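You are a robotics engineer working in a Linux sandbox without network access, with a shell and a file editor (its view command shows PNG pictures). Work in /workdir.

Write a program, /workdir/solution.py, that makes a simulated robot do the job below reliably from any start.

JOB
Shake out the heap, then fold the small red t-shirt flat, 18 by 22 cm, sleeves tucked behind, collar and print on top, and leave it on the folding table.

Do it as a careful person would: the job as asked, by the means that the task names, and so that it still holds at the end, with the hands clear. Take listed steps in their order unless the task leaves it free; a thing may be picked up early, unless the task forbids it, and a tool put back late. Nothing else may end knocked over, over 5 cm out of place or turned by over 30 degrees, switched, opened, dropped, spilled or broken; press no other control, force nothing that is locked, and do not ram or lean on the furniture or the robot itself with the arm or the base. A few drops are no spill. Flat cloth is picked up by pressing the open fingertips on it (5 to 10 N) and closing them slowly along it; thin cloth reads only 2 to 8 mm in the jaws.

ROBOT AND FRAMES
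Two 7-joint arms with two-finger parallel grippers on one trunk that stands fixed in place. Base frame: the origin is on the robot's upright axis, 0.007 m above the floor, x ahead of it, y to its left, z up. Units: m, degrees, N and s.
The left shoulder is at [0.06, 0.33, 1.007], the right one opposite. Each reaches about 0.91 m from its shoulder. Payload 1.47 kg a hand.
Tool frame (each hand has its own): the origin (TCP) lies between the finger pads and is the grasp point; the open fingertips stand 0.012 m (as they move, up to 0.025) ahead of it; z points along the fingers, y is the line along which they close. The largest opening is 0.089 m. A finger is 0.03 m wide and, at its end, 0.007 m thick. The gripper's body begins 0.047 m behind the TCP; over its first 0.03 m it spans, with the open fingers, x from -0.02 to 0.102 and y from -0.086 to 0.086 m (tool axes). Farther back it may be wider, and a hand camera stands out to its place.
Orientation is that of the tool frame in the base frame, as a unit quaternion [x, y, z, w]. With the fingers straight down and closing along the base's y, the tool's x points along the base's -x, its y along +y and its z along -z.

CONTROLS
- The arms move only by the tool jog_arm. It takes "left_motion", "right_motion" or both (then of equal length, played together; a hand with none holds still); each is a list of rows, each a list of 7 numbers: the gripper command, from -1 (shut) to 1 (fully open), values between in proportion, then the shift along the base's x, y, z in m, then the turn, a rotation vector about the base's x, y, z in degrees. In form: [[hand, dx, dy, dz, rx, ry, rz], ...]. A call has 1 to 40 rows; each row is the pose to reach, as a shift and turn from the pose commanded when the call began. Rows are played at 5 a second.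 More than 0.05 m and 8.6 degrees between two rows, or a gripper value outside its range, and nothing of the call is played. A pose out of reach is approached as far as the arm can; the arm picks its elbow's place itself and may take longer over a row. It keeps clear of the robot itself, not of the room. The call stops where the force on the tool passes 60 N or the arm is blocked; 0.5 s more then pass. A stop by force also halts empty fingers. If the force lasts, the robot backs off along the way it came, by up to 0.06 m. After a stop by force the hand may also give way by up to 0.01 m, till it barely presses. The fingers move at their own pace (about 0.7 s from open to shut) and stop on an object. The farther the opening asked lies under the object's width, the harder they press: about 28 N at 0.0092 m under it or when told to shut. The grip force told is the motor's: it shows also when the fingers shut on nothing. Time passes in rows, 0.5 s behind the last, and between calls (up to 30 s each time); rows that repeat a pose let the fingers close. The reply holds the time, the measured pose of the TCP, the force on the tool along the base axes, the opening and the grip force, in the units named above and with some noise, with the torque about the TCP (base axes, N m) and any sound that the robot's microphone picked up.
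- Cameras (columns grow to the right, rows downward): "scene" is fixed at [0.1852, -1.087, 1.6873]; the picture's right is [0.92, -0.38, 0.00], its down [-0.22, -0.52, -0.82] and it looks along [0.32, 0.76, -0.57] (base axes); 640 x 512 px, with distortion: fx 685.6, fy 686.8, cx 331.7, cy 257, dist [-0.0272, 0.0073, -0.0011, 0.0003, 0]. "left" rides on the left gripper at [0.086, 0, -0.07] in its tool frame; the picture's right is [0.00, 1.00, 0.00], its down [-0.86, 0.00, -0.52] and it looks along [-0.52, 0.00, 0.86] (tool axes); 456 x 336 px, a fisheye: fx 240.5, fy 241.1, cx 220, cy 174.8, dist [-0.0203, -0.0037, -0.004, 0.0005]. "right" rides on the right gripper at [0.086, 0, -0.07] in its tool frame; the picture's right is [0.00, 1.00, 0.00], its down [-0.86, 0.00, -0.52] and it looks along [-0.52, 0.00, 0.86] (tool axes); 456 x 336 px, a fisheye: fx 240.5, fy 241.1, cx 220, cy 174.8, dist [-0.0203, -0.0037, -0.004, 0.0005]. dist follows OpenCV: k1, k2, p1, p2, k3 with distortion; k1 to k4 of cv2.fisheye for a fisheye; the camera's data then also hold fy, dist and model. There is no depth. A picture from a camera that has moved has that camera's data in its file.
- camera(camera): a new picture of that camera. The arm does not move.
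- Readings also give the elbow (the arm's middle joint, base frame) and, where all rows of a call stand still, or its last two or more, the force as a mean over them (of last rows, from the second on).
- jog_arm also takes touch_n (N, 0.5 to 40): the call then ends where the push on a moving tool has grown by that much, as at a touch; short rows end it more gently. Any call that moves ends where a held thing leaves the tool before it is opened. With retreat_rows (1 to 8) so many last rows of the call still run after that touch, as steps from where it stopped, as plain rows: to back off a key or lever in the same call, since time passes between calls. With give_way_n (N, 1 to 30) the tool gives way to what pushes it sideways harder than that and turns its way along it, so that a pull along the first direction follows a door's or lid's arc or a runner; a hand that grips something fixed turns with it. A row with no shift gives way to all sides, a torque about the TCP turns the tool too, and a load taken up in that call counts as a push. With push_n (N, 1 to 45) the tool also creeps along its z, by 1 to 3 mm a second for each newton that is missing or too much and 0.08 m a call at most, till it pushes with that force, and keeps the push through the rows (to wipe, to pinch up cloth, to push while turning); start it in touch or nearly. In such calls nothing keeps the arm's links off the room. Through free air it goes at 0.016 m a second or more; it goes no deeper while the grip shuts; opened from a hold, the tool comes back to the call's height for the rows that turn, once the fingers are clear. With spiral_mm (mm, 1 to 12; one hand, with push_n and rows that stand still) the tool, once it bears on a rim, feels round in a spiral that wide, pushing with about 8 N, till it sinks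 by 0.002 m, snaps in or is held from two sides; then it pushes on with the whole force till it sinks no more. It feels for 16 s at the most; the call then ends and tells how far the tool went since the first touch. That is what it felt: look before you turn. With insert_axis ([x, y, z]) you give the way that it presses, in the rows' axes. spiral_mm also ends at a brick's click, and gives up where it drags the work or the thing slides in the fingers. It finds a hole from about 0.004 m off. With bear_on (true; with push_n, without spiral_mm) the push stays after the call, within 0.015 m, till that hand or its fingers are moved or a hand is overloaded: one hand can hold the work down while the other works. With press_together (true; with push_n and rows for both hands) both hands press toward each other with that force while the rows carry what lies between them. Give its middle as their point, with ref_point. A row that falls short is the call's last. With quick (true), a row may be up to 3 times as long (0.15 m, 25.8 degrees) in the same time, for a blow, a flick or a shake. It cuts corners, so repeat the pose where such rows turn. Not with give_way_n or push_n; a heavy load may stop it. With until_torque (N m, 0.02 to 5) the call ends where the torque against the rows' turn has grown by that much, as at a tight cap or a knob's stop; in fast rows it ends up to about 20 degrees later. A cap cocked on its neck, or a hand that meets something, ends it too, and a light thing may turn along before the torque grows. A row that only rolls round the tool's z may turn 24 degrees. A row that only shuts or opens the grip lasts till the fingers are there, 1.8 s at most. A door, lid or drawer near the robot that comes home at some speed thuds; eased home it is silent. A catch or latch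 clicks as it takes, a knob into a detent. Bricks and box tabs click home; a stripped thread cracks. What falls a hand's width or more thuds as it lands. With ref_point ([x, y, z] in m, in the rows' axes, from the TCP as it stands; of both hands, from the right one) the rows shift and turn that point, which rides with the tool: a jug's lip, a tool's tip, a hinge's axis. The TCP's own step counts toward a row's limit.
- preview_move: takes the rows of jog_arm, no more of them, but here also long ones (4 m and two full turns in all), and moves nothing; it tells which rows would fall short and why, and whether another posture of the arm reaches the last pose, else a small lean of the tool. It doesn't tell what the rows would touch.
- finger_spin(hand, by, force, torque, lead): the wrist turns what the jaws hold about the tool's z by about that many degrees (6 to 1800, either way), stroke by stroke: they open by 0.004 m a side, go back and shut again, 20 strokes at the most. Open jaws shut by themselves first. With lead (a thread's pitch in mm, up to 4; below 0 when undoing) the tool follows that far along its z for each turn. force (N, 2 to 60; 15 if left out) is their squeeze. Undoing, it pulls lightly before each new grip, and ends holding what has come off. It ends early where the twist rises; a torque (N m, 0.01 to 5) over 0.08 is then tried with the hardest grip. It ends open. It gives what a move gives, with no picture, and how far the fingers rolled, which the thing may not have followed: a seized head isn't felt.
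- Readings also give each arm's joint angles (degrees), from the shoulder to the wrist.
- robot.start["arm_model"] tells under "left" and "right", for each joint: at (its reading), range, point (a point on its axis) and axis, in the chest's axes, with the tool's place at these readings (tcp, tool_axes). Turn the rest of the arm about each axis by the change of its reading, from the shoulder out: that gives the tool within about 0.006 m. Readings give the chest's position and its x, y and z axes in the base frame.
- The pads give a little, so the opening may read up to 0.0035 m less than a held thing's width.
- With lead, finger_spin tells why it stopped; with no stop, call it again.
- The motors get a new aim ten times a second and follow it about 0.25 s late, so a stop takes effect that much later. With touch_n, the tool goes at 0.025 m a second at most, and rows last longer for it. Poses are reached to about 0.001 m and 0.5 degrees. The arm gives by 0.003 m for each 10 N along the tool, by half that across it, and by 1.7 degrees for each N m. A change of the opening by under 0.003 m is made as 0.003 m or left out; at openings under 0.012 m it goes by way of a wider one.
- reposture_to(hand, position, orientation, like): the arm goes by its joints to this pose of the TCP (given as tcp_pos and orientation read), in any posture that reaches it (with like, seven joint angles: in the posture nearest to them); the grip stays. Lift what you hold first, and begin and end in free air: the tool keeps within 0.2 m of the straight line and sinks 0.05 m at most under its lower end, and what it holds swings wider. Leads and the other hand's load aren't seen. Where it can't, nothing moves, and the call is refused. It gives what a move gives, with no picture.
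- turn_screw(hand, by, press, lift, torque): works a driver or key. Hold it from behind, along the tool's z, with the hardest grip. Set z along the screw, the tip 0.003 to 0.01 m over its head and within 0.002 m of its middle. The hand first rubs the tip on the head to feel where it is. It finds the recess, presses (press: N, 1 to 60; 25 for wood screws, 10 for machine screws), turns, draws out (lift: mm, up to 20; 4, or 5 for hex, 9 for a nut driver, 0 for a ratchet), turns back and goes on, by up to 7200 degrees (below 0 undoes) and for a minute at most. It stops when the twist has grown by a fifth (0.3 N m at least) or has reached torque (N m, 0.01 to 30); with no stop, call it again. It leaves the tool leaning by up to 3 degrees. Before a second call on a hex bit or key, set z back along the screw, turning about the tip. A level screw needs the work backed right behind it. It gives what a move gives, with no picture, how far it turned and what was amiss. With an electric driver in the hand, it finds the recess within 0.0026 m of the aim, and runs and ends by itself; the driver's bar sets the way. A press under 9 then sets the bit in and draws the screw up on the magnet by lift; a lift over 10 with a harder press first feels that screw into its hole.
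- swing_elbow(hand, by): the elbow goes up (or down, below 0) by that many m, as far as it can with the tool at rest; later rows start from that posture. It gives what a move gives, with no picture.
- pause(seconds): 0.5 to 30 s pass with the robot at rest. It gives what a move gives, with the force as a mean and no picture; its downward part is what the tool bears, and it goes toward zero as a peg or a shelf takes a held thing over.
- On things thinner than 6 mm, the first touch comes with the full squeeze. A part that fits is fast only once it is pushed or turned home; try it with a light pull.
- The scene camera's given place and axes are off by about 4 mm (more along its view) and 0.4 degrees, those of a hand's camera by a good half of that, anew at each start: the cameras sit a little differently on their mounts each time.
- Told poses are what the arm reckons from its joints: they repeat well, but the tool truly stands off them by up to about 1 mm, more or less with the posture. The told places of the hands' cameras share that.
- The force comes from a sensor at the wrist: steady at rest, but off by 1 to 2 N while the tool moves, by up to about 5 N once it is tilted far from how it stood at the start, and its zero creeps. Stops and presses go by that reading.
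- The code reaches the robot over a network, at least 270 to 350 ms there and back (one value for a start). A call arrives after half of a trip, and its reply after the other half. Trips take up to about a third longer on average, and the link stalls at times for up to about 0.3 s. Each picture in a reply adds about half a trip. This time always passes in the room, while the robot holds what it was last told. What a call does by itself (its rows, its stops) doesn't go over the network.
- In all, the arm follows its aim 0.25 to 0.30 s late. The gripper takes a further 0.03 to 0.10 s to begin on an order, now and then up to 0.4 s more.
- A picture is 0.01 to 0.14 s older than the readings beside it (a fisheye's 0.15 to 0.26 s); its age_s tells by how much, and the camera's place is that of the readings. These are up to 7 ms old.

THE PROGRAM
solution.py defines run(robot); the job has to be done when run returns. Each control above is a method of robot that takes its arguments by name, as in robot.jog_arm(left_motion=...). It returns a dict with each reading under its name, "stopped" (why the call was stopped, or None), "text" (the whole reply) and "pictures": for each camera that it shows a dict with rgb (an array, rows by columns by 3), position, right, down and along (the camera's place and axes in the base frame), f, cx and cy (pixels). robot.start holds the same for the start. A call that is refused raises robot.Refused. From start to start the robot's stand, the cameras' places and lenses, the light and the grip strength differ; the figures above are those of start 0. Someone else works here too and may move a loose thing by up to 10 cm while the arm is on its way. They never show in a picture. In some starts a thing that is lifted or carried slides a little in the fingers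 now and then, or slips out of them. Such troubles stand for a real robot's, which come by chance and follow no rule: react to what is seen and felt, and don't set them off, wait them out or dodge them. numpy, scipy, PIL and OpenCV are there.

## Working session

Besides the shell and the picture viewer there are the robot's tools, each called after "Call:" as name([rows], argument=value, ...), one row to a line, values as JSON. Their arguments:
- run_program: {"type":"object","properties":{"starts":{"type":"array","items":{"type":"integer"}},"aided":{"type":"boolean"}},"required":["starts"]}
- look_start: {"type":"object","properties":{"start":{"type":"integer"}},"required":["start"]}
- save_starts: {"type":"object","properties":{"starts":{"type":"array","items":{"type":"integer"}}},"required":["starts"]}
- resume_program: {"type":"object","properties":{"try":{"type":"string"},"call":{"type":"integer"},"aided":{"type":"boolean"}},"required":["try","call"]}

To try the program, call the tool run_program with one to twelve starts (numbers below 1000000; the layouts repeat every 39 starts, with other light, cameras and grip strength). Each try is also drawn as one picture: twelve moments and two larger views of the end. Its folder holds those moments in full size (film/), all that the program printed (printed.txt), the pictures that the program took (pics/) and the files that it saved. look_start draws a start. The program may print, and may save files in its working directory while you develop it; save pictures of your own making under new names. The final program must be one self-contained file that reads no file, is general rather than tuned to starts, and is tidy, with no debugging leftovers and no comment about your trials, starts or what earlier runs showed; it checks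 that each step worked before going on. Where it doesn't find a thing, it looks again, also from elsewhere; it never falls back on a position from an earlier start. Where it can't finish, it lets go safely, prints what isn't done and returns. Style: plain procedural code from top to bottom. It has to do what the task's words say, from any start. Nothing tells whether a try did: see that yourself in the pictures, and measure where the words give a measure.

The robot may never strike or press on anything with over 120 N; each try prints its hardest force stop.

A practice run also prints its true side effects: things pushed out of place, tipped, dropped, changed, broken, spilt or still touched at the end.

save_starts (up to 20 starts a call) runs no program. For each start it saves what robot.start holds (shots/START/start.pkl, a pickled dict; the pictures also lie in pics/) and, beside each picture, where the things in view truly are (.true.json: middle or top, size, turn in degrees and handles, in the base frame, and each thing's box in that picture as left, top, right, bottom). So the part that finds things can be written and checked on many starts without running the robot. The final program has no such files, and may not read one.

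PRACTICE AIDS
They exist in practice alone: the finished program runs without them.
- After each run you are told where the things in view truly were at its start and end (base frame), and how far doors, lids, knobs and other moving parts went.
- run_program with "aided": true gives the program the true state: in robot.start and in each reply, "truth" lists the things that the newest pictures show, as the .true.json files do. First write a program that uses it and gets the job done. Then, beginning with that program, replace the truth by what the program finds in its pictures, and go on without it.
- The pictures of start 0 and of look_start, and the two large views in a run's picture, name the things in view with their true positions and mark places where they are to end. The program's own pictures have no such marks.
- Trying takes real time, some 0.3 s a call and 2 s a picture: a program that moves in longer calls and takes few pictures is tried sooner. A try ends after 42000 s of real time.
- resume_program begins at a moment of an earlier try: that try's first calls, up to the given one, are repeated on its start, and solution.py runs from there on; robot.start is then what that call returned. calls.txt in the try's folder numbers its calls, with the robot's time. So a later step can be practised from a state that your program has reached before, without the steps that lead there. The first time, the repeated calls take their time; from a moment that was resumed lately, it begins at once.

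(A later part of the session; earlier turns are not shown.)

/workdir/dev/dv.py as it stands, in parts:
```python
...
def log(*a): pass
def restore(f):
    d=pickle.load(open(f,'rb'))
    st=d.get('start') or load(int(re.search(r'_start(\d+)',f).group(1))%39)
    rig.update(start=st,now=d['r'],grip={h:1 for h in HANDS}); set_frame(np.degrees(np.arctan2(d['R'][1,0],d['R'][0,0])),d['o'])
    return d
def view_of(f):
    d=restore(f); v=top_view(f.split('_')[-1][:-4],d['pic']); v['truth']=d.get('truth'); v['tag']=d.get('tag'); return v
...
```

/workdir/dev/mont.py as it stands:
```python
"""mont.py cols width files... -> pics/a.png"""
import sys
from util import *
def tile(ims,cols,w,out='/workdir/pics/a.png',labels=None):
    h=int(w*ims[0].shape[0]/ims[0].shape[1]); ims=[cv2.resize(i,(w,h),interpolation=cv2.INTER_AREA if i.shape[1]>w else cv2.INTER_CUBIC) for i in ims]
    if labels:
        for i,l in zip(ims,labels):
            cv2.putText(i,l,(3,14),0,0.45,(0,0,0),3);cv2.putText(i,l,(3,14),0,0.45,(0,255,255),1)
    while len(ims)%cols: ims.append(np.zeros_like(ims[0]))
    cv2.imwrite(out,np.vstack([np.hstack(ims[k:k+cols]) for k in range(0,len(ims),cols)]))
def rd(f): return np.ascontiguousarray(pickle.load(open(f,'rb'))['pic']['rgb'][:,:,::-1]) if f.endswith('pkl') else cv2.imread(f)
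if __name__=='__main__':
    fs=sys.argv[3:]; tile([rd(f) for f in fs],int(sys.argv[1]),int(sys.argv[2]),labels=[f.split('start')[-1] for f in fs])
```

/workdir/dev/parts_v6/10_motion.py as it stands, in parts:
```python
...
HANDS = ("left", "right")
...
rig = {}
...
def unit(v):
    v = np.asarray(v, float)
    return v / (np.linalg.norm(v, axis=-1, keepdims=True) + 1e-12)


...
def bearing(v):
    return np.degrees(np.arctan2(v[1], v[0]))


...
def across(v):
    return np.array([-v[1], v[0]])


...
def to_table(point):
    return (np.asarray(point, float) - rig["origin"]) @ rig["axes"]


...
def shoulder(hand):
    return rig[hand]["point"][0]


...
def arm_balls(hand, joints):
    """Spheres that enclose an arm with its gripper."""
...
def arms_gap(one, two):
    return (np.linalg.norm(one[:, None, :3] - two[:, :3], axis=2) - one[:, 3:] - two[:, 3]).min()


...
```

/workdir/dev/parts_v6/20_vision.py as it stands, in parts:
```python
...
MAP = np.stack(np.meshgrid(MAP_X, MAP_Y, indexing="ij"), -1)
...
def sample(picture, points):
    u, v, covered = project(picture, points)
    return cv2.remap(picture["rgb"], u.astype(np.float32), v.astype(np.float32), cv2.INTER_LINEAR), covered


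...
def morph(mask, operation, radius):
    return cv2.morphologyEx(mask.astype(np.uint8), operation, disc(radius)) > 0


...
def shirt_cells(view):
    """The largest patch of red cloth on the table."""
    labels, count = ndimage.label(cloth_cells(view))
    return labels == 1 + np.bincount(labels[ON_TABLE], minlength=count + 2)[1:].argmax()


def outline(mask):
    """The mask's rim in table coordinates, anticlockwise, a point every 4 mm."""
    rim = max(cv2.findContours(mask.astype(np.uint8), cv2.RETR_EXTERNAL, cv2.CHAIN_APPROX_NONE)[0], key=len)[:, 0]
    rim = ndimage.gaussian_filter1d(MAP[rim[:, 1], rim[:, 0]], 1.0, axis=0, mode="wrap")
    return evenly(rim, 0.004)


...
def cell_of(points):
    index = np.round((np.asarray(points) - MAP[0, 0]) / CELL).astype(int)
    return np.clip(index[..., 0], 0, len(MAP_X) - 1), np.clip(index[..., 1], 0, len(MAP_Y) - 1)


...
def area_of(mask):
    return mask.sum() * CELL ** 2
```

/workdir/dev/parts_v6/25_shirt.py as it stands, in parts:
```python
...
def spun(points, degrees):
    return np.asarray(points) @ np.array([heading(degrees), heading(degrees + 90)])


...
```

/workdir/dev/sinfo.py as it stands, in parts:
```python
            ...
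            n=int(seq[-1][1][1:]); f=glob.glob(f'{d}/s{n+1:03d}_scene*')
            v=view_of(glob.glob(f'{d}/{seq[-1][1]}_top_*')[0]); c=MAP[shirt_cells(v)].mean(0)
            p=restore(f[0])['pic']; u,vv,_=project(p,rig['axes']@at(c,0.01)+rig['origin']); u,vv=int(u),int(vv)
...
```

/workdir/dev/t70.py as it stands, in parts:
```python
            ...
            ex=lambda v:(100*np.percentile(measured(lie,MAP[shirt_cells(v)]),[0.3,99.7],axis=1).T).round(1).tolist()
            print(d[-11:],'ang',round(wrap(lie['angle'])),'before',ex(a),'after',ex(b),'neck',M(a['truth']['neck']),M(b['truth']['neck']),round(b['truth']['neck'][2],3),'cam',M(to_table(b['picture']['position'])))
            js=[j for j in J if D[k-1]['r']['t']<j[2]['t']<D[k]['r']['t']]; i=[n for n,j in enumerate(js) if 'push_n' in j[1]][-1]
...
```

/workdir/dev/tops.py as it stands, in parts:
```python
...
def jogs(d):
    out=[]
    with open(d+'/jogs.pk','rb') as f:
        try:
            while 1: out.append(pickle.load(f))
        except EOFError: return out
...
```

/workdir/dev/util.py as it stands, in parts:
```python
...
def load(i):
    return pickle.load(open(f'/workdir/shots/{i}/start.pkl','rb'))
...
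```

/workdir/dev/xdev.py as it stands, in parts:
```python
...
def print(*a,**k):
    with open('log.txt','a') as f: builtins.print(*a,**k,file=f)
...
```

```bash
cd /workdir/dev; grep -H -B1 "slide" ../runs/024_start*/log.txt | cut -c17-130 | sed 's/.log.txt//' | head -60; cat t44.py rec.py cache.py
```

```text
t24-   laid 0.337 True False [0.12, 0.0] ([-0.135, -0.14] 0.000)
t24:   slide () None (left room [-0.001, 0.157, 0.208]) None

t24-   laid 0.319 True False [0.12, 0.0] ([-0.135, -0.15] 0.000)
t24:   slide () None (left room [-0.001, 0.157, 0.208]) None

t25-   laid 0.304 True False [0.24, 0.0] ([-0.135, -0.02] 0.000)
t25:   slide () None (left room [0.093, 0.138, 0.26]) None

t25-   laid 0.439 True False [0.16, 0.0] ([-0.115, -0.09] 0.000)
t25:   slide (0.120) [-0.115, -0.186, 0.042] (left room [0.037, 0.135, 0.228]) [  2   3   2 124   0  53   

t25-   laid 0.319 True False [0.24, 0.0] ([-0.135, -0.03] 0.000)
t25:   slide () None (left room [0.093, 0.136, 0.26]) None

t27-   laid 0.330 True False [0.1, 0.0] ([-0.135, -0.14] 0.000)
t27:   slide () None (left room [-0.11, 0.165, 0.348]) None

t27-   laid 0.247 True False [0.12, 0.0] ([-0.135, -0.09] 0.000)
t27:   slide () None (arms [-0.135, -0.202, 0.13]) None

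t30-   laid 0.293 True False [0.24, 0.0] ([-0.135, -0.02] 0.000)
t30:   slide () None (left room [0.093, 0.132, 0.26]) None

t30-   laid 0.320 True False [0.24, 0.0] ([-0.135, -0.07] 0.000)
t30:   slide (0.060) [-0.134, -0.165, 0.042] (left room [0.093, 0.096, 0.26]) [ 17  -2 -15 132  -1  51   5

t31-   laid 0.334 True False [0.12, 0.0] ([-0.135, -0.14] 0.000)
t31:   slide () None (left room [0.0, 0.174, 0.202]) None

t32-   laid 0.277 True False [0.12, 0.0] ([-0.134, -0.15] 0.000)
t32:   slide () None None None

t32-   laid 0.319 True False [0.12, 0.0] ([-0.135, -0.13] 0.000)
t32:   slide () None None None

t32-   laid 0.249 True False [0.12, 0.0] ([-0.135, -0.16] 0.000)
t32:   slide () None (left reach [-0.167, 0.101, 0.082]) None

t32-   laid 0.337 True False [0.12, 0.0] ([-0.135, -0.12] 0.000)
t32:   slide () None (left room [-0.001, 0.159, 0.208]) None

t41-   laid 0.199 True False [0.06, 0.0] ([-0.135, 0.0] 0.000)
t41:   slide (0.060) [-0.136, -0.033, 0.042] (arms [0.004, -0.262, 0.082]) [-30 -12  26 141   7  49  70]

t51-   laid 0.318 True False [0.24, 0.0] ([-0.135, -0.07] 0.000)
t51:   slide (0.040) [-0.133, -0.186, 0.042] (left room [0.093, 0.095, 0.26]) [ -5  -1   6 130   0  51   0

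t51-   laid 0.322 True False [0.24, 0.0] ([-0.134, -0.07] 0.000)
t51:   slide (0.040) [-0.132, -0.187, 0.042] (left room [0.106, 0.097, 0.36]) [ -3  -1   4 129   0  52   1

t51-   laid 0.441 True False [0.16, 0.0] ([-0.12, -0.08] 0.000)
t51:   slide (0.120) [-0.122, -0.176, 0.042] (left room [0.032, 0.147, 0.253]) [ -3   1   5 127   0  52   

t51-   laid 0.314 True False [0.24, 0.0] ([-0.13, -0.04] 0.000)
t51:   slide () None (left room [0.098, 0.123, 0.26]) None

t59-   laid 0.367 True False [0.12, 0.0] ([-0.133, 0.01] 0.000)
t59:   slide (0.200) [-0.134, 0.03, 0.042] (right room [0.124, 0.132, 0.11]) [ 19 -30 -31 151 -14  71  47]

"""replay decisions"""
from rec import *
import dv,time
class Done(Exception): pass
def pinch(view,spots,way): raise Done(spots)
dv.pinch=pinch
L=[]
dv.log=lambda *a:L.append(a)
for k in V:
    if any(re.search(a,k) for a in sys.argv[1:]) and V[k][1]['sure'] and V[k][1]['score']>0.33:
        v,lie=get(k); lie['sure']=True; rig['drawn_out']=False; L.clear(); t=time.time()
        if ready_to_fold(v,lie): print(k,'READY',round(area_of(v['shirt'])/lie['size']**2,3),v['truth'] and v['truth']['lies_open']); continue
        try: shake_out(v,lie)
        except Done as e: n=len(e.args[0])
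        except Hindered: n='H'
        print(k[3:],' '.join((''.join(map(name,a[4])) if a[0]=='pair' else 'one')+f':{a[1]:.1f}' for a in L if a[0] in('pair','single')),n,f'{time.time()-t:.0f}s')
"""rec.py cols w keys... : recognition and corner spots"""
from dv import *
from brief import name
V=pickle.load(open('views.pk','rb'))
def get(k):
    f,lie=V[k]; v=view_of(f); v['shirt']=shirt_cells(v)
    rig["near"], rig["far"] = sorted(HANDS, key=lambda hand: np.linalg.norm(shoulder(hand)[:2] - [0, -0.05]))
    rig.update(tried=[],setbacks=0,luck=np.random.default_rng(0),why=None)
    return v,lie
def pic(v,lie,spots=True):
    im=draw(v)
    if lie['sure']: cv2.polylines(im,[np.array([px(p) for p in placed(lie,CUT)])],True,(255,0,0),1)
    cv2.circle(im,px(shoulder(rig['far'])),int(0.85/CELL),(0,150,0),1)
    if spots:
      for s in corner_spots(v,lie):
        cv2.circle(im,px(s['point']),2,(0,255,0),-1); cv2.putText(im,name(s['grip'])+f"{s['doubt']:.1f}".lstrip('0'),px(s['point']+[0.01,0.02]),0,0.45,(0,0,0),1)
    return im
if __name__=='__main__':
    ims=[];lab=[]
    for k in V:
        if any(re.search(a,k) for a in sys.argv[3:]) and V[k][1]['sure']:
            v,lie=get(k); ims.append(crop(pic(v,lie))); lab.append(f"{k[3:]} {lie['score']:.2f} {'up' if lie['face_up'] else 'dn'} far {rig['far'][0]}")
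    tile(ims,int(sys.argv[1]),int(sys.argv[2]),labels=lab)
def at_time(run,t):
    from tops import jogs
    d='../runs/'+run; restore(sorted(glob.glob(d+'/s*_top_*'))[-1]); J=[b for a,k,b in jogs(d) if b['t']<=t+0.5]; rig['now']=J[-1]
    rig["near"], rig["far"] = sorted(HANDS, key=lambda hand: np.linalg.norm(shoulder(hand)[:2] - [0, -0.05]))
    rig.update(tried=[],setbacks=0,luck=np.random.default_rng(0),why=None)
"""cache.py runs... : recognitions of the shaking-stage top views -> views.pk"""
from dv import *
import os
out=pickle.load(open('views.pk','rb')) if os.path.exists('views.pk') else {}
for d in sys.argv[1:]:
    fs=sorted(glob.glob(d+'/s*_top_*')); last=-9
    for f in fs:
        dd=pickle.load(open(f,'rb')); t=dd['r']['t']; skip=t-last<4.5; last=t
        if skip or (dd.get('memo') or {}).get('lie'): continue
        v=view_of(f); v['shirt']=shirt_cells(v)
        key=d.split('/')[-1].replace('_start','.')[1:]+f.split('/')[-1][:4]
        if v['shirt'].sum()>2000 and key not in out: out[key]=(f,recognise(v))
pickle.dump(out,open('views.pk','wb')); print(len(out))
```

```bash
cd /workdir/dev; python3 tops.py 9 215 024_start25 024_start30 024_start51
```

```text
(no output)
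```

View /workdir/pics/a.png

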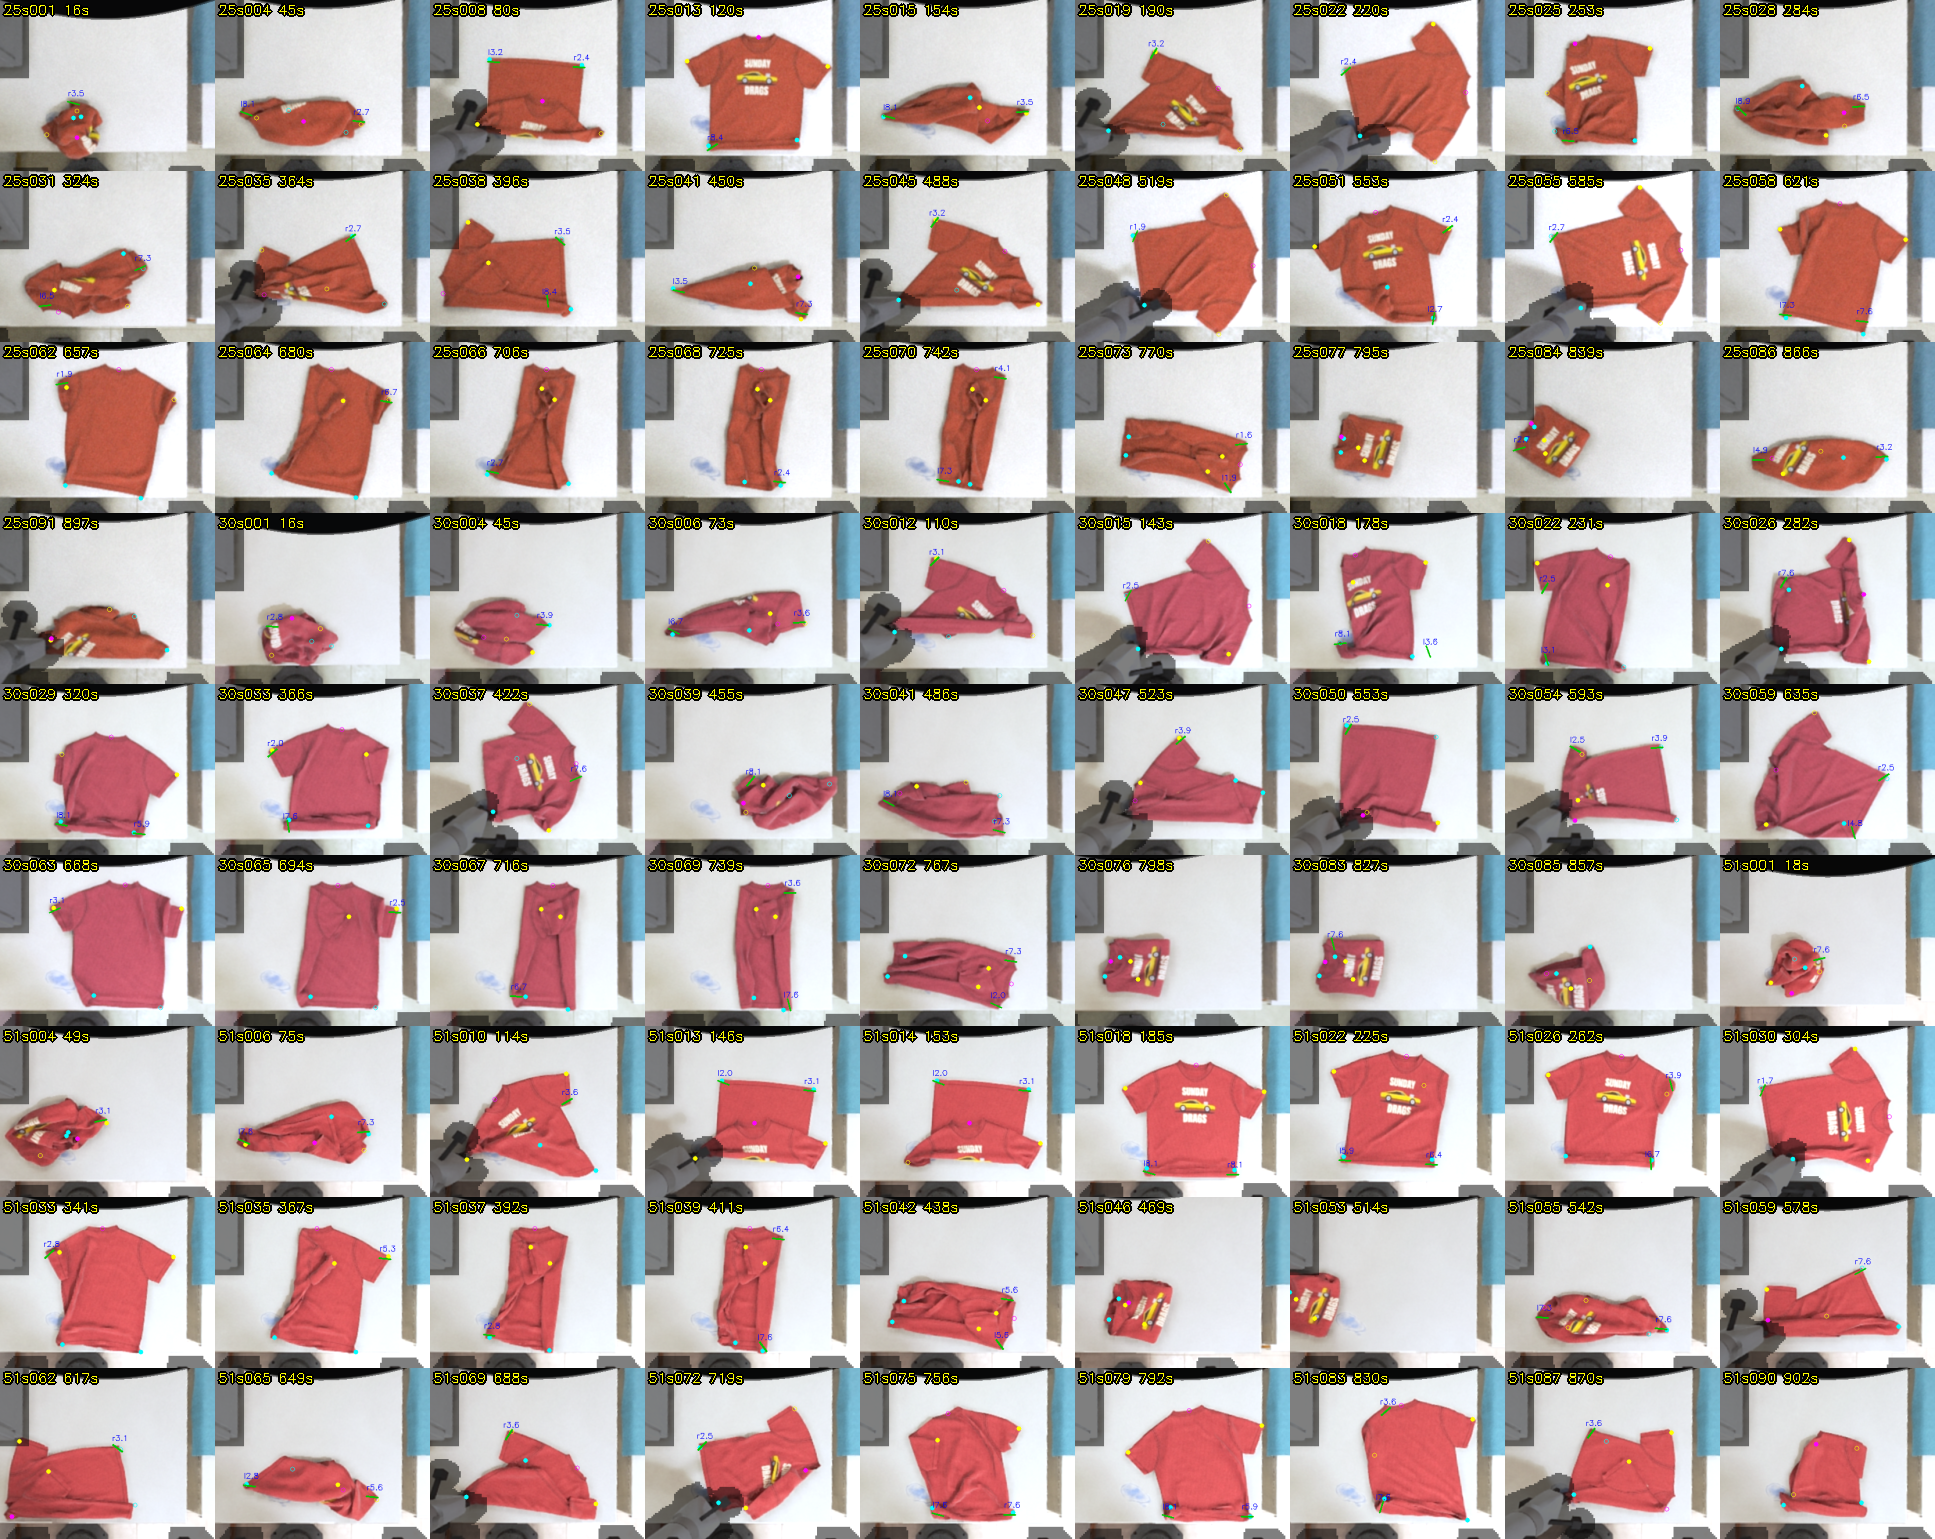

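```bash
cd /workdir/dev; cat > t72.py <<'E'
"""packet features"""
from dv import *
def packets(runs):
    for d in runs:
        seq=[]
        for l in open(d+'/log.txt'):
            if l.startswith('=='): seq.append(l.split())
            if l.strip().startswith('rect'): yield d,glob.glob(f'{d}/{seq[-1][1]}_top_*')[0],seq[-1]
def feats(v):
    eye=to_table(v['picture']['position']); lift=lambda P,z:eye[:2]+(P-eye[:2])*(eye[2]-z)/(eye[2]-0.004)
    m=morph(shirt_cells(v),cv2.MORPH_CLOSE,0.03); rim=lift(outline(m),0.014)
    red=v['tone'][...,0]-v['tone'][...,1]; yel=v['tone'][...,1]-v['tone'][...,2]; inner=morph(m,cv2.MORPH_ERODE,0.006)
    pr=inner&(red<0.6*np.median(red[m])); car=inner&(yel>np.median(yel[m])+0.45)
    C=lift(MAP[car],0.03); way=np.linalg.svd(C-C.mean(0))[2][0]; a0=bearing(way)
    a=min(a0+np.arange(-25,26),key=lambda a:np.prod(np.ptp(spun(rim,-a),axis=0))); Q=spun(rim,-a); w,l=np.ptp(Q,axis=0); c=spun(C,-a)-(Q.max(0)+Q.min(0))/2
    ends=np.percentile(c[:,0],[1,99])
    return dict(w=w*100,l=l*100,fill=100*cv2.contourArea(rim.astype('f4'))/w/l,pr=area_of(pr)*1e4,car=area_of(car)*1e4,len=np.ptp(ends)*100,off=ends.mean()*100,edge=(l/2-abs(c[:,1].mean()))*100,skew=a-a0),m,pr,car
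if __name__=='__main__':
  ims=[];lab=[]
  for d,f,s in packets(sys.argv[1:]):
    v=view_of(f); F,m,pr,car=feats(v); n=d.split('/')[-1][1:].replace('_start','.')+s[1]
    print(n,s[4:],' '.join(f'{k} {x:.1f}' for k,x in F.items()))
    c=MAP[m].mean(0); g=np.linspace(.15,-.15,300); P=np.stack(np.meshgrid(c[0]+g,c[1]+g,indexing='ij'),-1)
    im=np.ascontiguousarray(sample(v['picture'],np.dstack([P,np.full(P.shape[:2],0.004)])@rig['axes'].T+rig['origin'])[0][...,::-1]); im=(255*(im/255)**0.75).astype('u1')
    for k,col in((m,(0,255,0)),(pr,(255,0,0)),(car,(0,0,0))): cv2.drawContours(im,cv2.findContours(k[cell_of(P)].astype('u1'),1,1)[0],-1,col,1)
    ims.append(im); lab.append(n)
  tile(ims,7,260,labels=lab)
E
python3 t72.py ../runs/023_start* ../runs/024_start*
```

```text
23.10s034 ['0.056'] w 19.2 l 21.0 fill 84.7 pr 50.6 car 26.7 len 12.1 off 0.7 edge 3.6 skew 7.0
23.11s067 ['0.048'] w 18.9 l 23.5 fill 84.9 pr 62.8 car 26.2 len 13.7 off 0.4 edge 3.2 skew -2.0
23.16s048 ['0.054'] w 20.2 l 21.1 fill 84.8 pr 55.3 car 22.0 len 11.9 off 1.2 edge 4.9 skew 9.0
23.18s056 ['0.042'] w 18.0 l 21.8 fill 85.7 pr 59.4 car 25.2 len 10.4 off 1.8 edge 4.4 skew -1.0
23.19s044 ['0.05'] w 17.5 l 20.9 fill 88.1 pr 68.0 car 31.8 len 13.4 off -0.4 edge 5.9 skew 11.0
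23.21s030 ['0.049'] w 20.1 l 21.8 fill 87.5 pr 69.3 car 30.2 len 12.8 off 1.2 edge 4.6 skew 10.0
23.21s068 ['0.065'] w 19.1 l 19.2 fill 84.3 pr 50.4 car 29.6 len 12.2 off -0.8 edge 6.0 skew 2.0
23.22s048 ['0.055'] w 18.5 l 23.3 fill 86.9 pr 50.4 car 17.8 len 10.6 off 1.5 edge 4.2 skew 8.0
23.7s040 ['0.058'] w 20.6 l 18.3 fill 87.0 pr 54.8 car 25.4 len 12.9 off 0.5 edge 4.0 skew 14.0
23.8s036 ['0.038'] w 19.5 l 19.6 fill 86.0 pr 71.2 car 29.2 len 13.6 off 0.8 edge 4.6 skew 9.0
23.8s076 ['0.071'] w 19.9 l 19.6 fill 81.7 pr 61.3 car 21.5 len 13.3 off 0.6 edge 5.0 skew 9.0
24.23s029 ['0.058'] w 20.1 l 21.8 fill 89.3 pr 58.0 car 28.1 len 10.3 off 2.5 edge 3.3 skew -7.0
24.24s032 ['0.056'] w 22.7 l 20.7 fill 82.1 pr 64.2 car 35.7 len 12.4 off 3.6 edge 3.7 skew 1.0
24.25s077 ['0.04'] w 19.0 l 21.1 fill 86.9 pr 71.6 car 33.2 len 13.6 off -0.2 edge 5.8 skew 8.0
24.27s115 ['0.047'] w 20.7 l 22.5 fill 85.4 pr 64.4 car 31.2 len 12.6 off 1.0 edge 3.7 skew -15.0
24.28s041 ['0.063'] w 17.7 l 21.5 fill 79.8 pr 47.9 car 17.3 len 10.7 off -1.9 edge 5.5 skew 15.0
24.30s076 ['0.04'] w 19.6 l 21.5 fill 80.9 pr 66.3 car 33.0 len 13.1 off 0.1 edge 5.9 skew 7.0
24.31s066 ['0.059'] w 18.6 l 21.0 fill 88.2 pr 69.7 car 26.2 len 13.9 off -0.6 edge 3.3 skew -8.0
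24.32s090 ['0.057'] w 18.3 l 22.1 fill 84.6 pr 62.7 car 26.1 len 11.6 off 0.5 edge 4.4 skew -3.0
24.51s046 ['0.046'] w 21.7 l 19.7 fill 82.4 pr 57.8 car 31.2 len 13.2 off 0.4 edge 5.2 skew 12.0
```

View /workdir/pics/a.png

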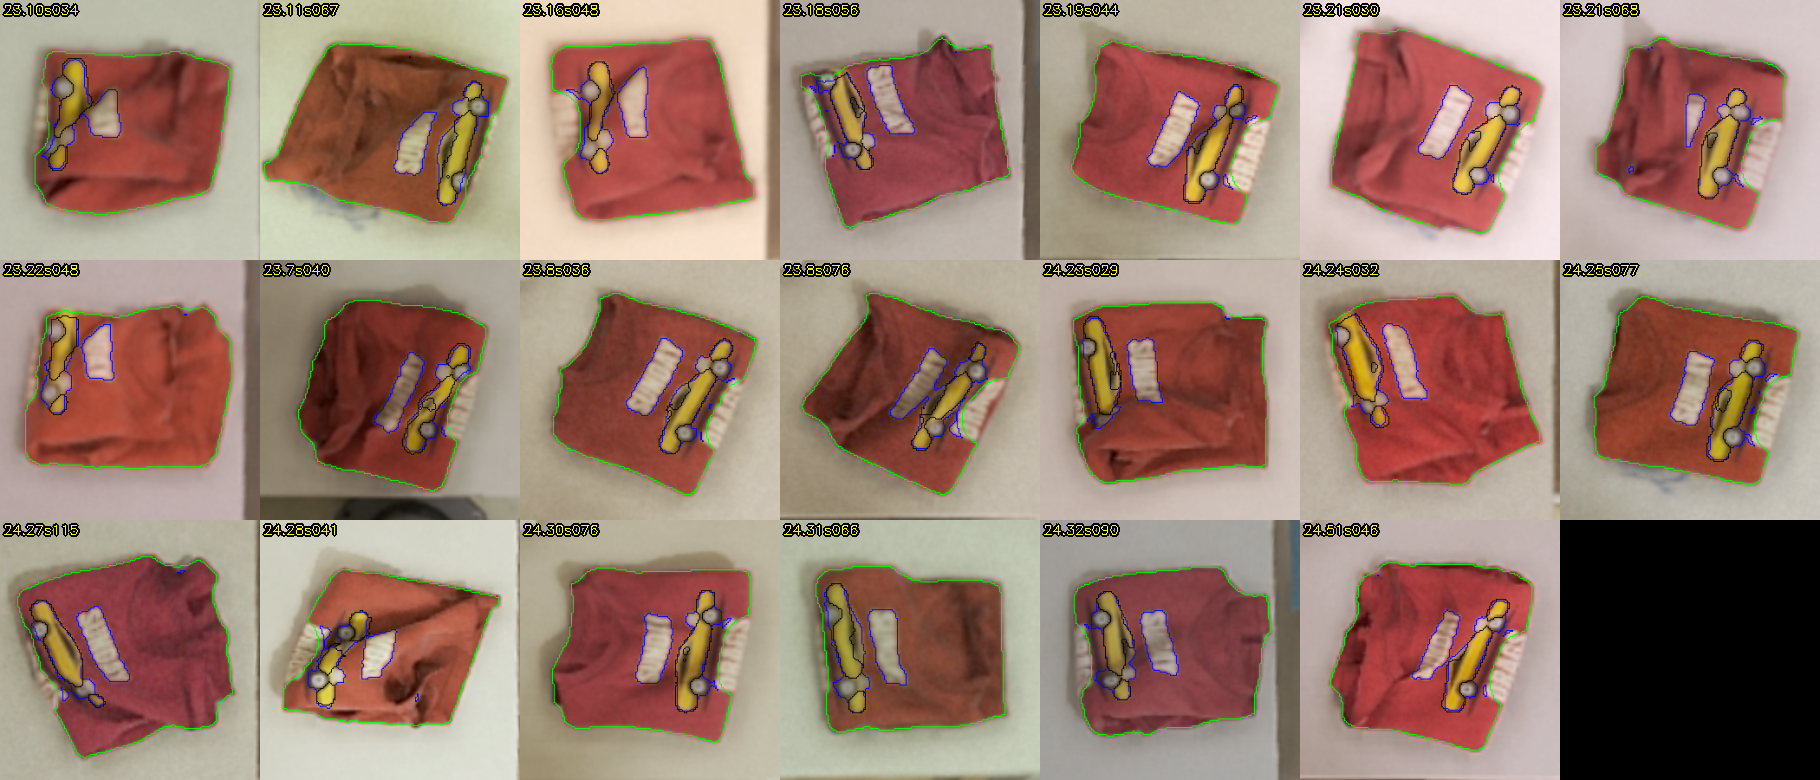

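```bash
cd /workdir/dev; python3 pk2.py 8 240 ../runs/024_start{23,24,27,32,31,25}; cp ../pics/a.png ../pics/b.png; python3 sq2.py 260 ../runs/023_start{10,16,18,22} ../runs/024_start32
```

```text
(no output)
```

View /workdir/pics/b.png

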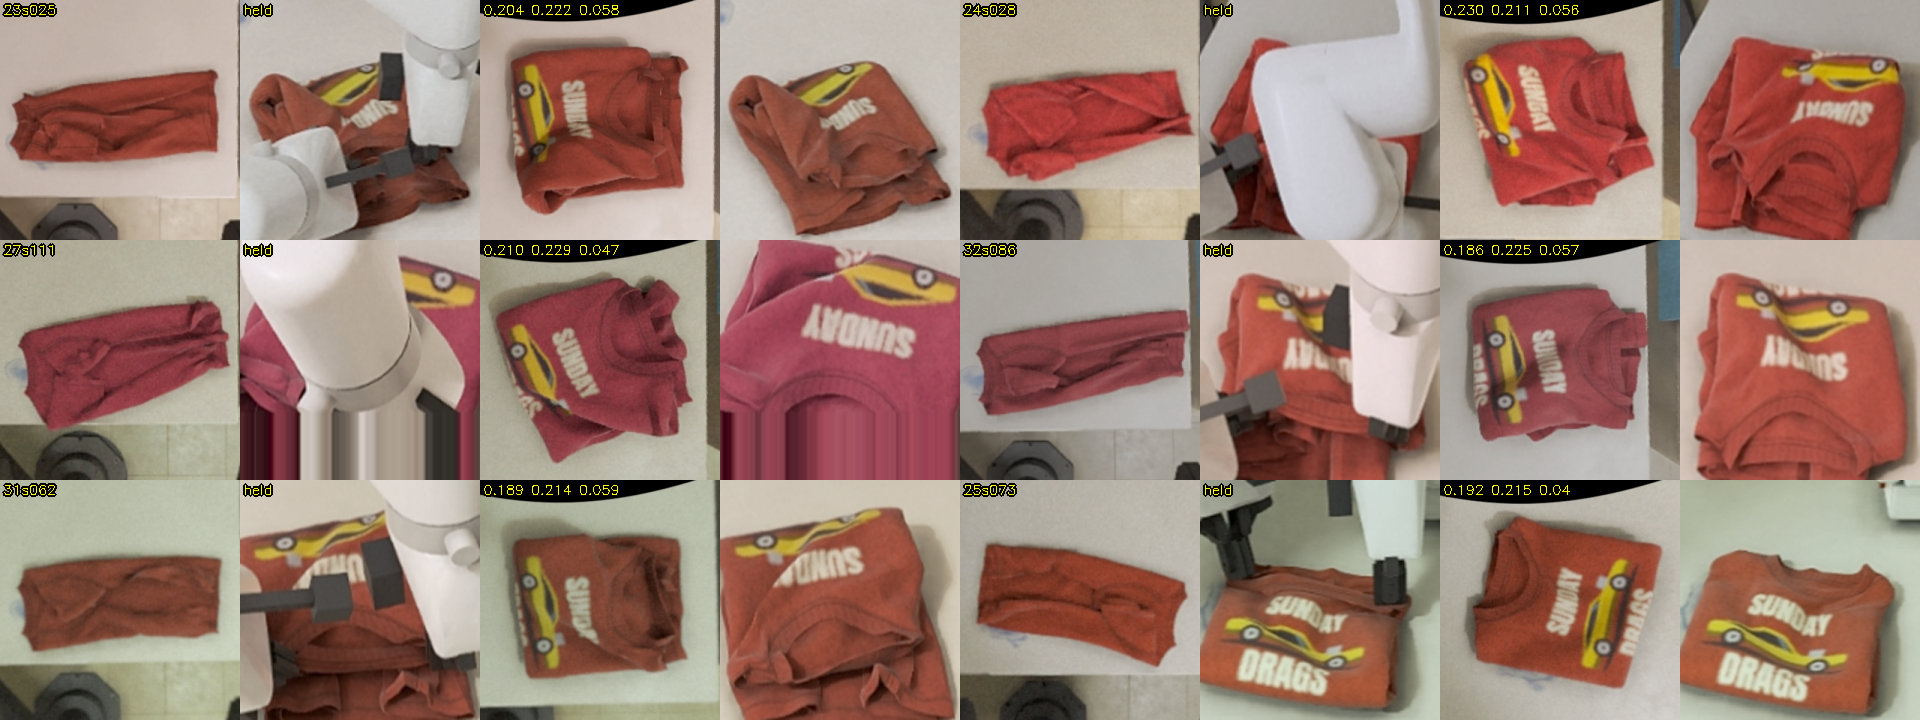

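View /workdir/pics/a.png

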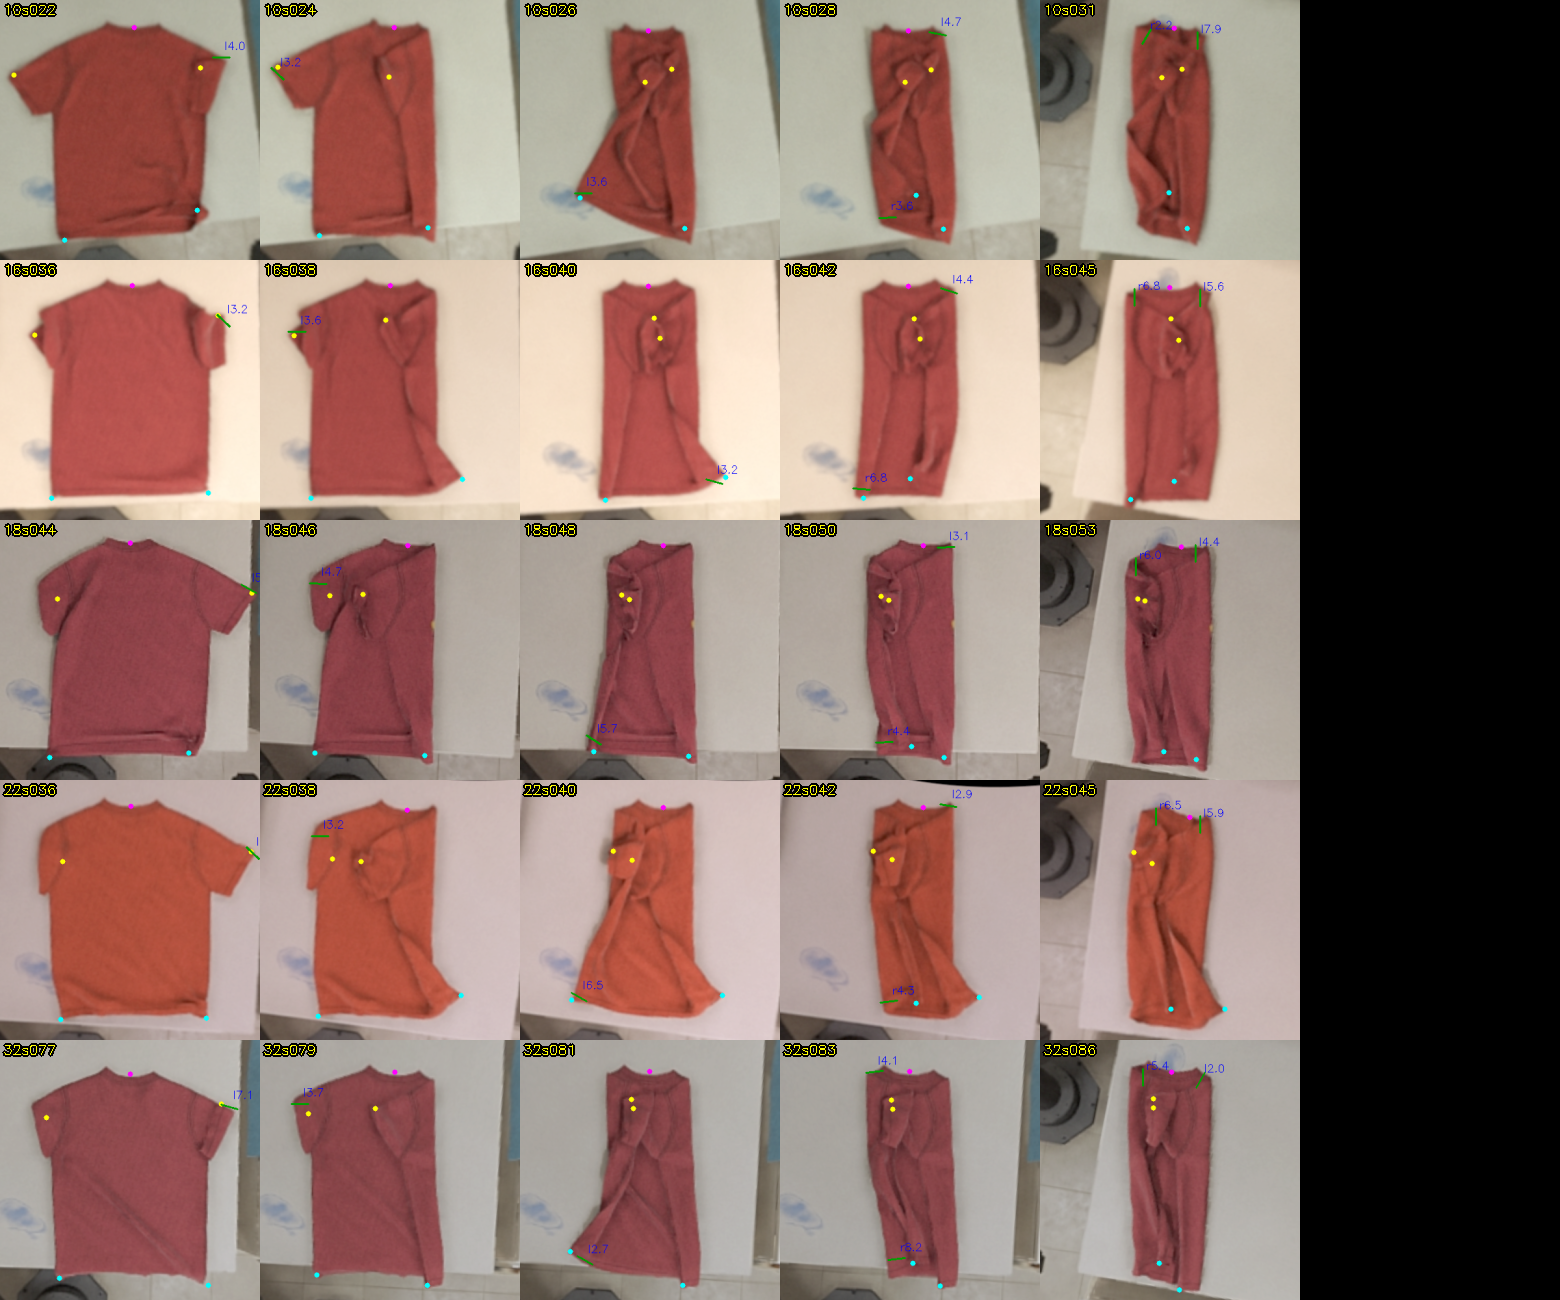

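```bash
cd /workdir/dev; cat > t73.py <<'E'
"""hem throws: how far out each sleeve lands, against the clearance of the swing from the arms"""
from dv import *
from tops import jogs
R=[]
for d in sys.argv[1:]:
    fs=sorted(glob.glob(d+'/s*_top_*'))
    if not fs or not os.path.exists(d+'/jogs.pk'): continue
    J=jogs(d); D=[pickle.load(open(f,'rb')) for f in fs]; restore(fs[-1]); near,far=sorted(HANDS,key=lambda h:np.linalg.norm(shoulder(h)[:2]-[0,-0.05]))
    for a,kw,b in J:
        if kw.get('quick') and len(kw.get('left_motion',()))==10==len(kw.get('right_motion',())) and kw['left_motion'][0][0]==-1 and to_table(a['left_tcp_pos'])[2]>0.3>to_table(b['left_tcp_pos'])[2]:
            nx=[x for x in D if x['r']['t']>b['t']]
            if not nx or not nx[0]['truth']: continue
            tr=nx[0]['truth']; C=tr['own_corners'][:,:2]; hem=C[:2].mean(0); ax=unit(tr['neck'][:2]-hem)
            if ax[0]<0.9 or tr['lies_open']<0.75 or np.linalg.norm(C[0]-C[1])<0.25: continue
            s=np.sort((C[2:]-hem)@across(ax))[::-1]; P={h:to_table(a[h+'_tcp_pos']+np.array(kw[h+'_motion'])[:,1:4]) for h in HANDS}; m=(P['left']+P['right'])/2
            B=np.vstack([arm_balls(h,np.array(a[h+'_joint angles']))[:10] for h in HANDS])
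            gap=[arms_gap(B,np.array([[m[0,0]-k,m[0,1]+sd*0.22,0.13,0] for k in(-0.1,0,0.05,0.1)])) for sd in(1,-1)]
            R.append((rig['yaw'],f"{d[-11:]:>12} {b['t']:4.0f} yaw {rig['yaw']:3.0f} near {shoulder(near)[:2].round(2)} back {m[0,0]:.2f} fwd {m[3,0]:.2f} y {m[0,1]:.2f} gap {100*gap[0]:3.0f} {100*gap[1]:3.0f} L {100*s[0]:.0f} R {-100*s[1]:.0f} open {tr['lies_open']} neck {tr['neck'][:2].round(2)}"))
for r in sorted(R): print(r[1])
E
python3 t73.py ../runs/02[1-4]_start*
```

```text
 023_start17  388 yaw -50 near [-0.39 -0.39] back -0.29 fwd -0.07 y -0.15 gap  32  -3 L 23 R 24 open 0.97 neck [ 0.22 -0.15]
 023_start11  566 yaw -49 near [-0.38 -0.39] back -0.27 fwd -0.05 y -0.09 gap  32  -0 L 17 R 17 open 0.85 neck [ 0.23 -0.09]
 /023_start7  249 yaw -39 near [-0.39 -0.12] back -0.27 fwd -0.05 y -0.09 gap  13  13 L 18 R 18 open 0.83 neck [ 0.19 -0.12]
 /023_start8  202 yaw  -5 near [-0.56 -0.21] back -0.10 fwd 0.12 y -0.08 gap  30  32 L 8 R 20 open 0.78 neck [ 0.24 -0.05]
 /023_start8  475 yaw  -5 near [-0.56 -0.21] back -0.11 fwd 0.10 y -0.02 gap  33  29 L 9 R 14 open 0.84 neck [0.24 0.  ]
 023_start19  149 yaw  -5 near [-0.54 -0.22] back -0.11 fwd 0.11 y -0.09 gap  32  28 L 15 R 24 open 0.96 neck [ 0.25 -0.06]
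 /022_start4  244 yaw  -4 near [-0.54 -0.2 ] back -0.13 fwd 0.09 y -0.13 gap  33  28 L 24 R 15 open 0.86 neck [ 0.2  -0.11]
 /022_start1  223 yaw  -3 near [-0.54 -0.22] back -0.13 fwd 0.09 y -0.11 gap  33  27 L 1 R 23 open 0.77 neck [ 0.2  -0.15]
 /022_start1  260 yaw  -3 near [-0.54 -0.22] back -0.13 fwd 0.09 y -0.06 gap  34  26 L 13 R 11 open 0.84 neck [ 0.2  -0.11]
 024_start30  353 yaw  -2 near [-0.56 -0.2 ] back -0.11 fwd 0.11 y -0.09 gap  30  31 L 23 R 10 open 0.76 neck [ 0.18 -0.14]
 023_start21  185 yaw  -2 near [-0.56 -0.21] back -0.11 fwd 0.11 y -0.11 gap  33  31 L 23 R 15 open 0.89 neck [ 0.22 -0.13]
 023_start21  505 yaw  -2 near [-0.56 -0.21] back -0.11 fwd 0.11 y -0.03 gap  34  30 L 15 R 24 open 0.85 neck [0.23 0.03]
 /021_start0  164 yaw  -1 near [-0.57 -0.22] back -0.14 fwd 0.08 y -0.09 gap  34  28 L 24 R 23 open 0.96 neck [ 0.21 -0.12]
 /022_start0  286 yaw  -1 near [-0.57 -0.22] back -0.13 fwd 0.09 y -0.17 gap  32  32 L 14 R 17 open 0.84 neck [ 0.23 -0.22]
 /022_start0  370 yaw  -1 near [-0.57 -0.22] back -0.13 fwd 0.09 y -0.09 gap  35  29 L 24 R 24 open 0.94 neck [ 0.2 -0.1]
 024_start51  177 yaw   0 near [-0.57 -0.19] back -0.11 fwd 0.11 y -0.10 gap  33  32 L 24 R 24 open 0.9 neck [ 0.2  -0.12]
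 024_start51  217 yaw   0 near [-0.57 -0.19] back -0.12 fwd 0.10 y -0.07 gap  34  31 L 24 R 8 open 0.83 neck [ 0.23 -0.1 ]
 024_start51  255 yaw   0 near [-0.57 -0.19] back -0.11 fwd 0.11 y -0.07 gap  34  31 L 24 R 17 open 0.86 neck [ 0.23 -0.1 ]
 024_start51  334 yaw   0 near [-0.57 -0.19] back -0.11 fwd 0.11 y -0.09 gap  32  32 L 15 R 25 open 0.86 neck [ 0.23 -0.05]
 024_start51  785 yaw   0 near [-0.57 -0.19] back -0.13 fwd 0.09 y -0.16 gap  32  33 L 24 R 23 open 0.86 neck [ 0.19 -0.09]
 024_start51  823 yaw   0 near [-0.57 -0.19] back -0.11 fwd 0.11 y -0.14 gap  32  34 L 13 R 23 open 0.83 neck [ 0.21 -0.08]
 024_start25  112 yaw   1 near [-0.58 -0.21] back -0.11 fwd 0.11 y -0.09 gap  34  32 L 24 R 24 open 0.92 neck [ 0.21 -0.09]
 024_start25  613 yaw   1 near [-0.58 -0.21] back -0.11 fwd 0.11 y -0.09 gap  32  32 L 19 R 24 open 0.87 neck [ 0.23 -0.11]
 024_start25  650 yaw   1 near [-0.58 -0.21] back -0.11 fwd 0.11 y -0.07 gap  33  32 L 17 R 20 open 0.9 neck [ 0.24 -0.11]
 022_start15   98 yaw   2 near [-0.58 -0.23] back -0.13 fwd 0.09 y -0.10 gap  35  30 L 23 R 24 open 0.89 neck [ 0.18 -0.11]
 023_start10  159 yaw  44 near [-0.38  0.3 ] back -0.23 fwd -0.01 y -0.12 gap  11  33 L 15 R 20 open 0.91 neck [ 0.26 -0.11]
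 023_start10  204 yaw  44 near [-0.38  0.3 ] back -0.23 fwd -0.01 y -0.09 gap   7  32 L 24 R 13 open 0.91 neck [ 0.21 -0.13]
 024_start32  131 yaw  46 near [-0.36  0.29] back -0.24 fwd -0.02 y -0.13 gap  11  32 L 19 R 23 open 0.93 neck [ 0.26 -0.11]
 024_start32  175 yaw  46 near [-0.36  0.29] back -0.23 fwd -0.01 y -0.09 gap   6  32 L 25 R 18 open 0.95 neck [ 0.23 -0.1 ]
 024_start32  690 yaw  46 near [-0.36  0.29] back -0.23 fwd -0.01 y -0.08 gap   5  32 L 17 R 18 open 0.87 neck [ 0.2  -0.12]
 024_start31  458 yaw  46 near [-0.35  0.3 ] back -0.23 fwd -0.02 y -0.14 gap  11  32 L 17 R 21 open 0.94 neck [ 0.28 -0.14]
 024_start31  515 yaw  46 near [-0.35  0.3 ] back -0.23 fwd -0.01 y -0.08 gap   4  33 L 24 R 17 open 0.9 neck [ 0.23 -0.09]
 023_start22  262 yaw  47 near [-0.35  0.3 ] back -0.23 fwd -0.01 y -0.14 gap  12  32 L 15 R 20 open 0.9 neck [ 0.27 -0.13]
 023_start22  316 yaw  47 near [-0.35  0.3 ] back -0.23 fwd -0.01 y -0.10 gap   7  32 L 25 R 14 open 0.85 neck [ 0.23 -0.11]
 023_start22  358 yaw  47 near [-0.35  0.3 ] back -0.23 fwd -0.01 y -0.09 gap   7  33 L 14 R 24 open 0.94 neck [ 0.25 -0.07]
 023_start22  686 yaw  47 near [-0.35  0.3 ] back -0.24 fwd -0.01 y -0.14 gap  14  33 L 12 R 22 open 0.89 neck [ 0.26 -0.15]
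 023_start22  734 yaw  47 near [-0.35  0.3 ] back -0.23 fwd -0.01 y -0.09 gap   7  32 L 20 R 12 open 0.84 neck [ 0.22 -0.1 ]
 024_start23  110 yaw  48 near [-0.35  0.29] back -0.23 fwd -0.01 y -0.11 gap   8  31 L 20 R 18 open 0.84 neck [ 0.25 -0.08]
 024_start23  139 yaw  48 near [-0.35  0.29] back -0.25 fwd -0.03 y -0.13 gap  10  33 L 12 R 24 open 0.9 neck [ 0.24 -0.1 ]
 024_start27  754 yaw  48 near [-0.36  0.3 ] back -0.25 fwd -0.03 y -0.11 gap   8  34 L 18 R 24 open 0.83 neck [ 0.2  -0.14]
 023_start18  434 yaw  48 near [-0.36  0.3 ] back -0.25 fwd -0.03 y -0.09 gap   7  32 L 14 R 25 open 0.92 neck [ 0.22 -0.1 ]
 /022_start6  142 yaw  49 near [-0.37  0.27] back -0.28 fwd -0.06 y -0.13 gap   8  33 L 21 R 15 open 0.84 neck [ 0.2  -0.14]
 024_start24  146 yaw  50 near [-0.33  0.27] back -0.23 fwd -0.02 y -0.15 gap   9  33 L 21 R 11 open 0.84 neck [ 0.25 -0.18]
 024_start24  189 yaw  50 near [-0.33  0.27] back -0.23 fwd -0.01 y -0.10 gap   3  33 L 11 R 23 open 0.86 neck [ 0.23 -0.05]
 023_start16  337 yaw  52 near [-0.34  0.3 ] back -0.27 fwd -0.05 y -0.08 gap   5  33 L 19 R 17 open 0.9 neck [ 0.24 -0.09]
```

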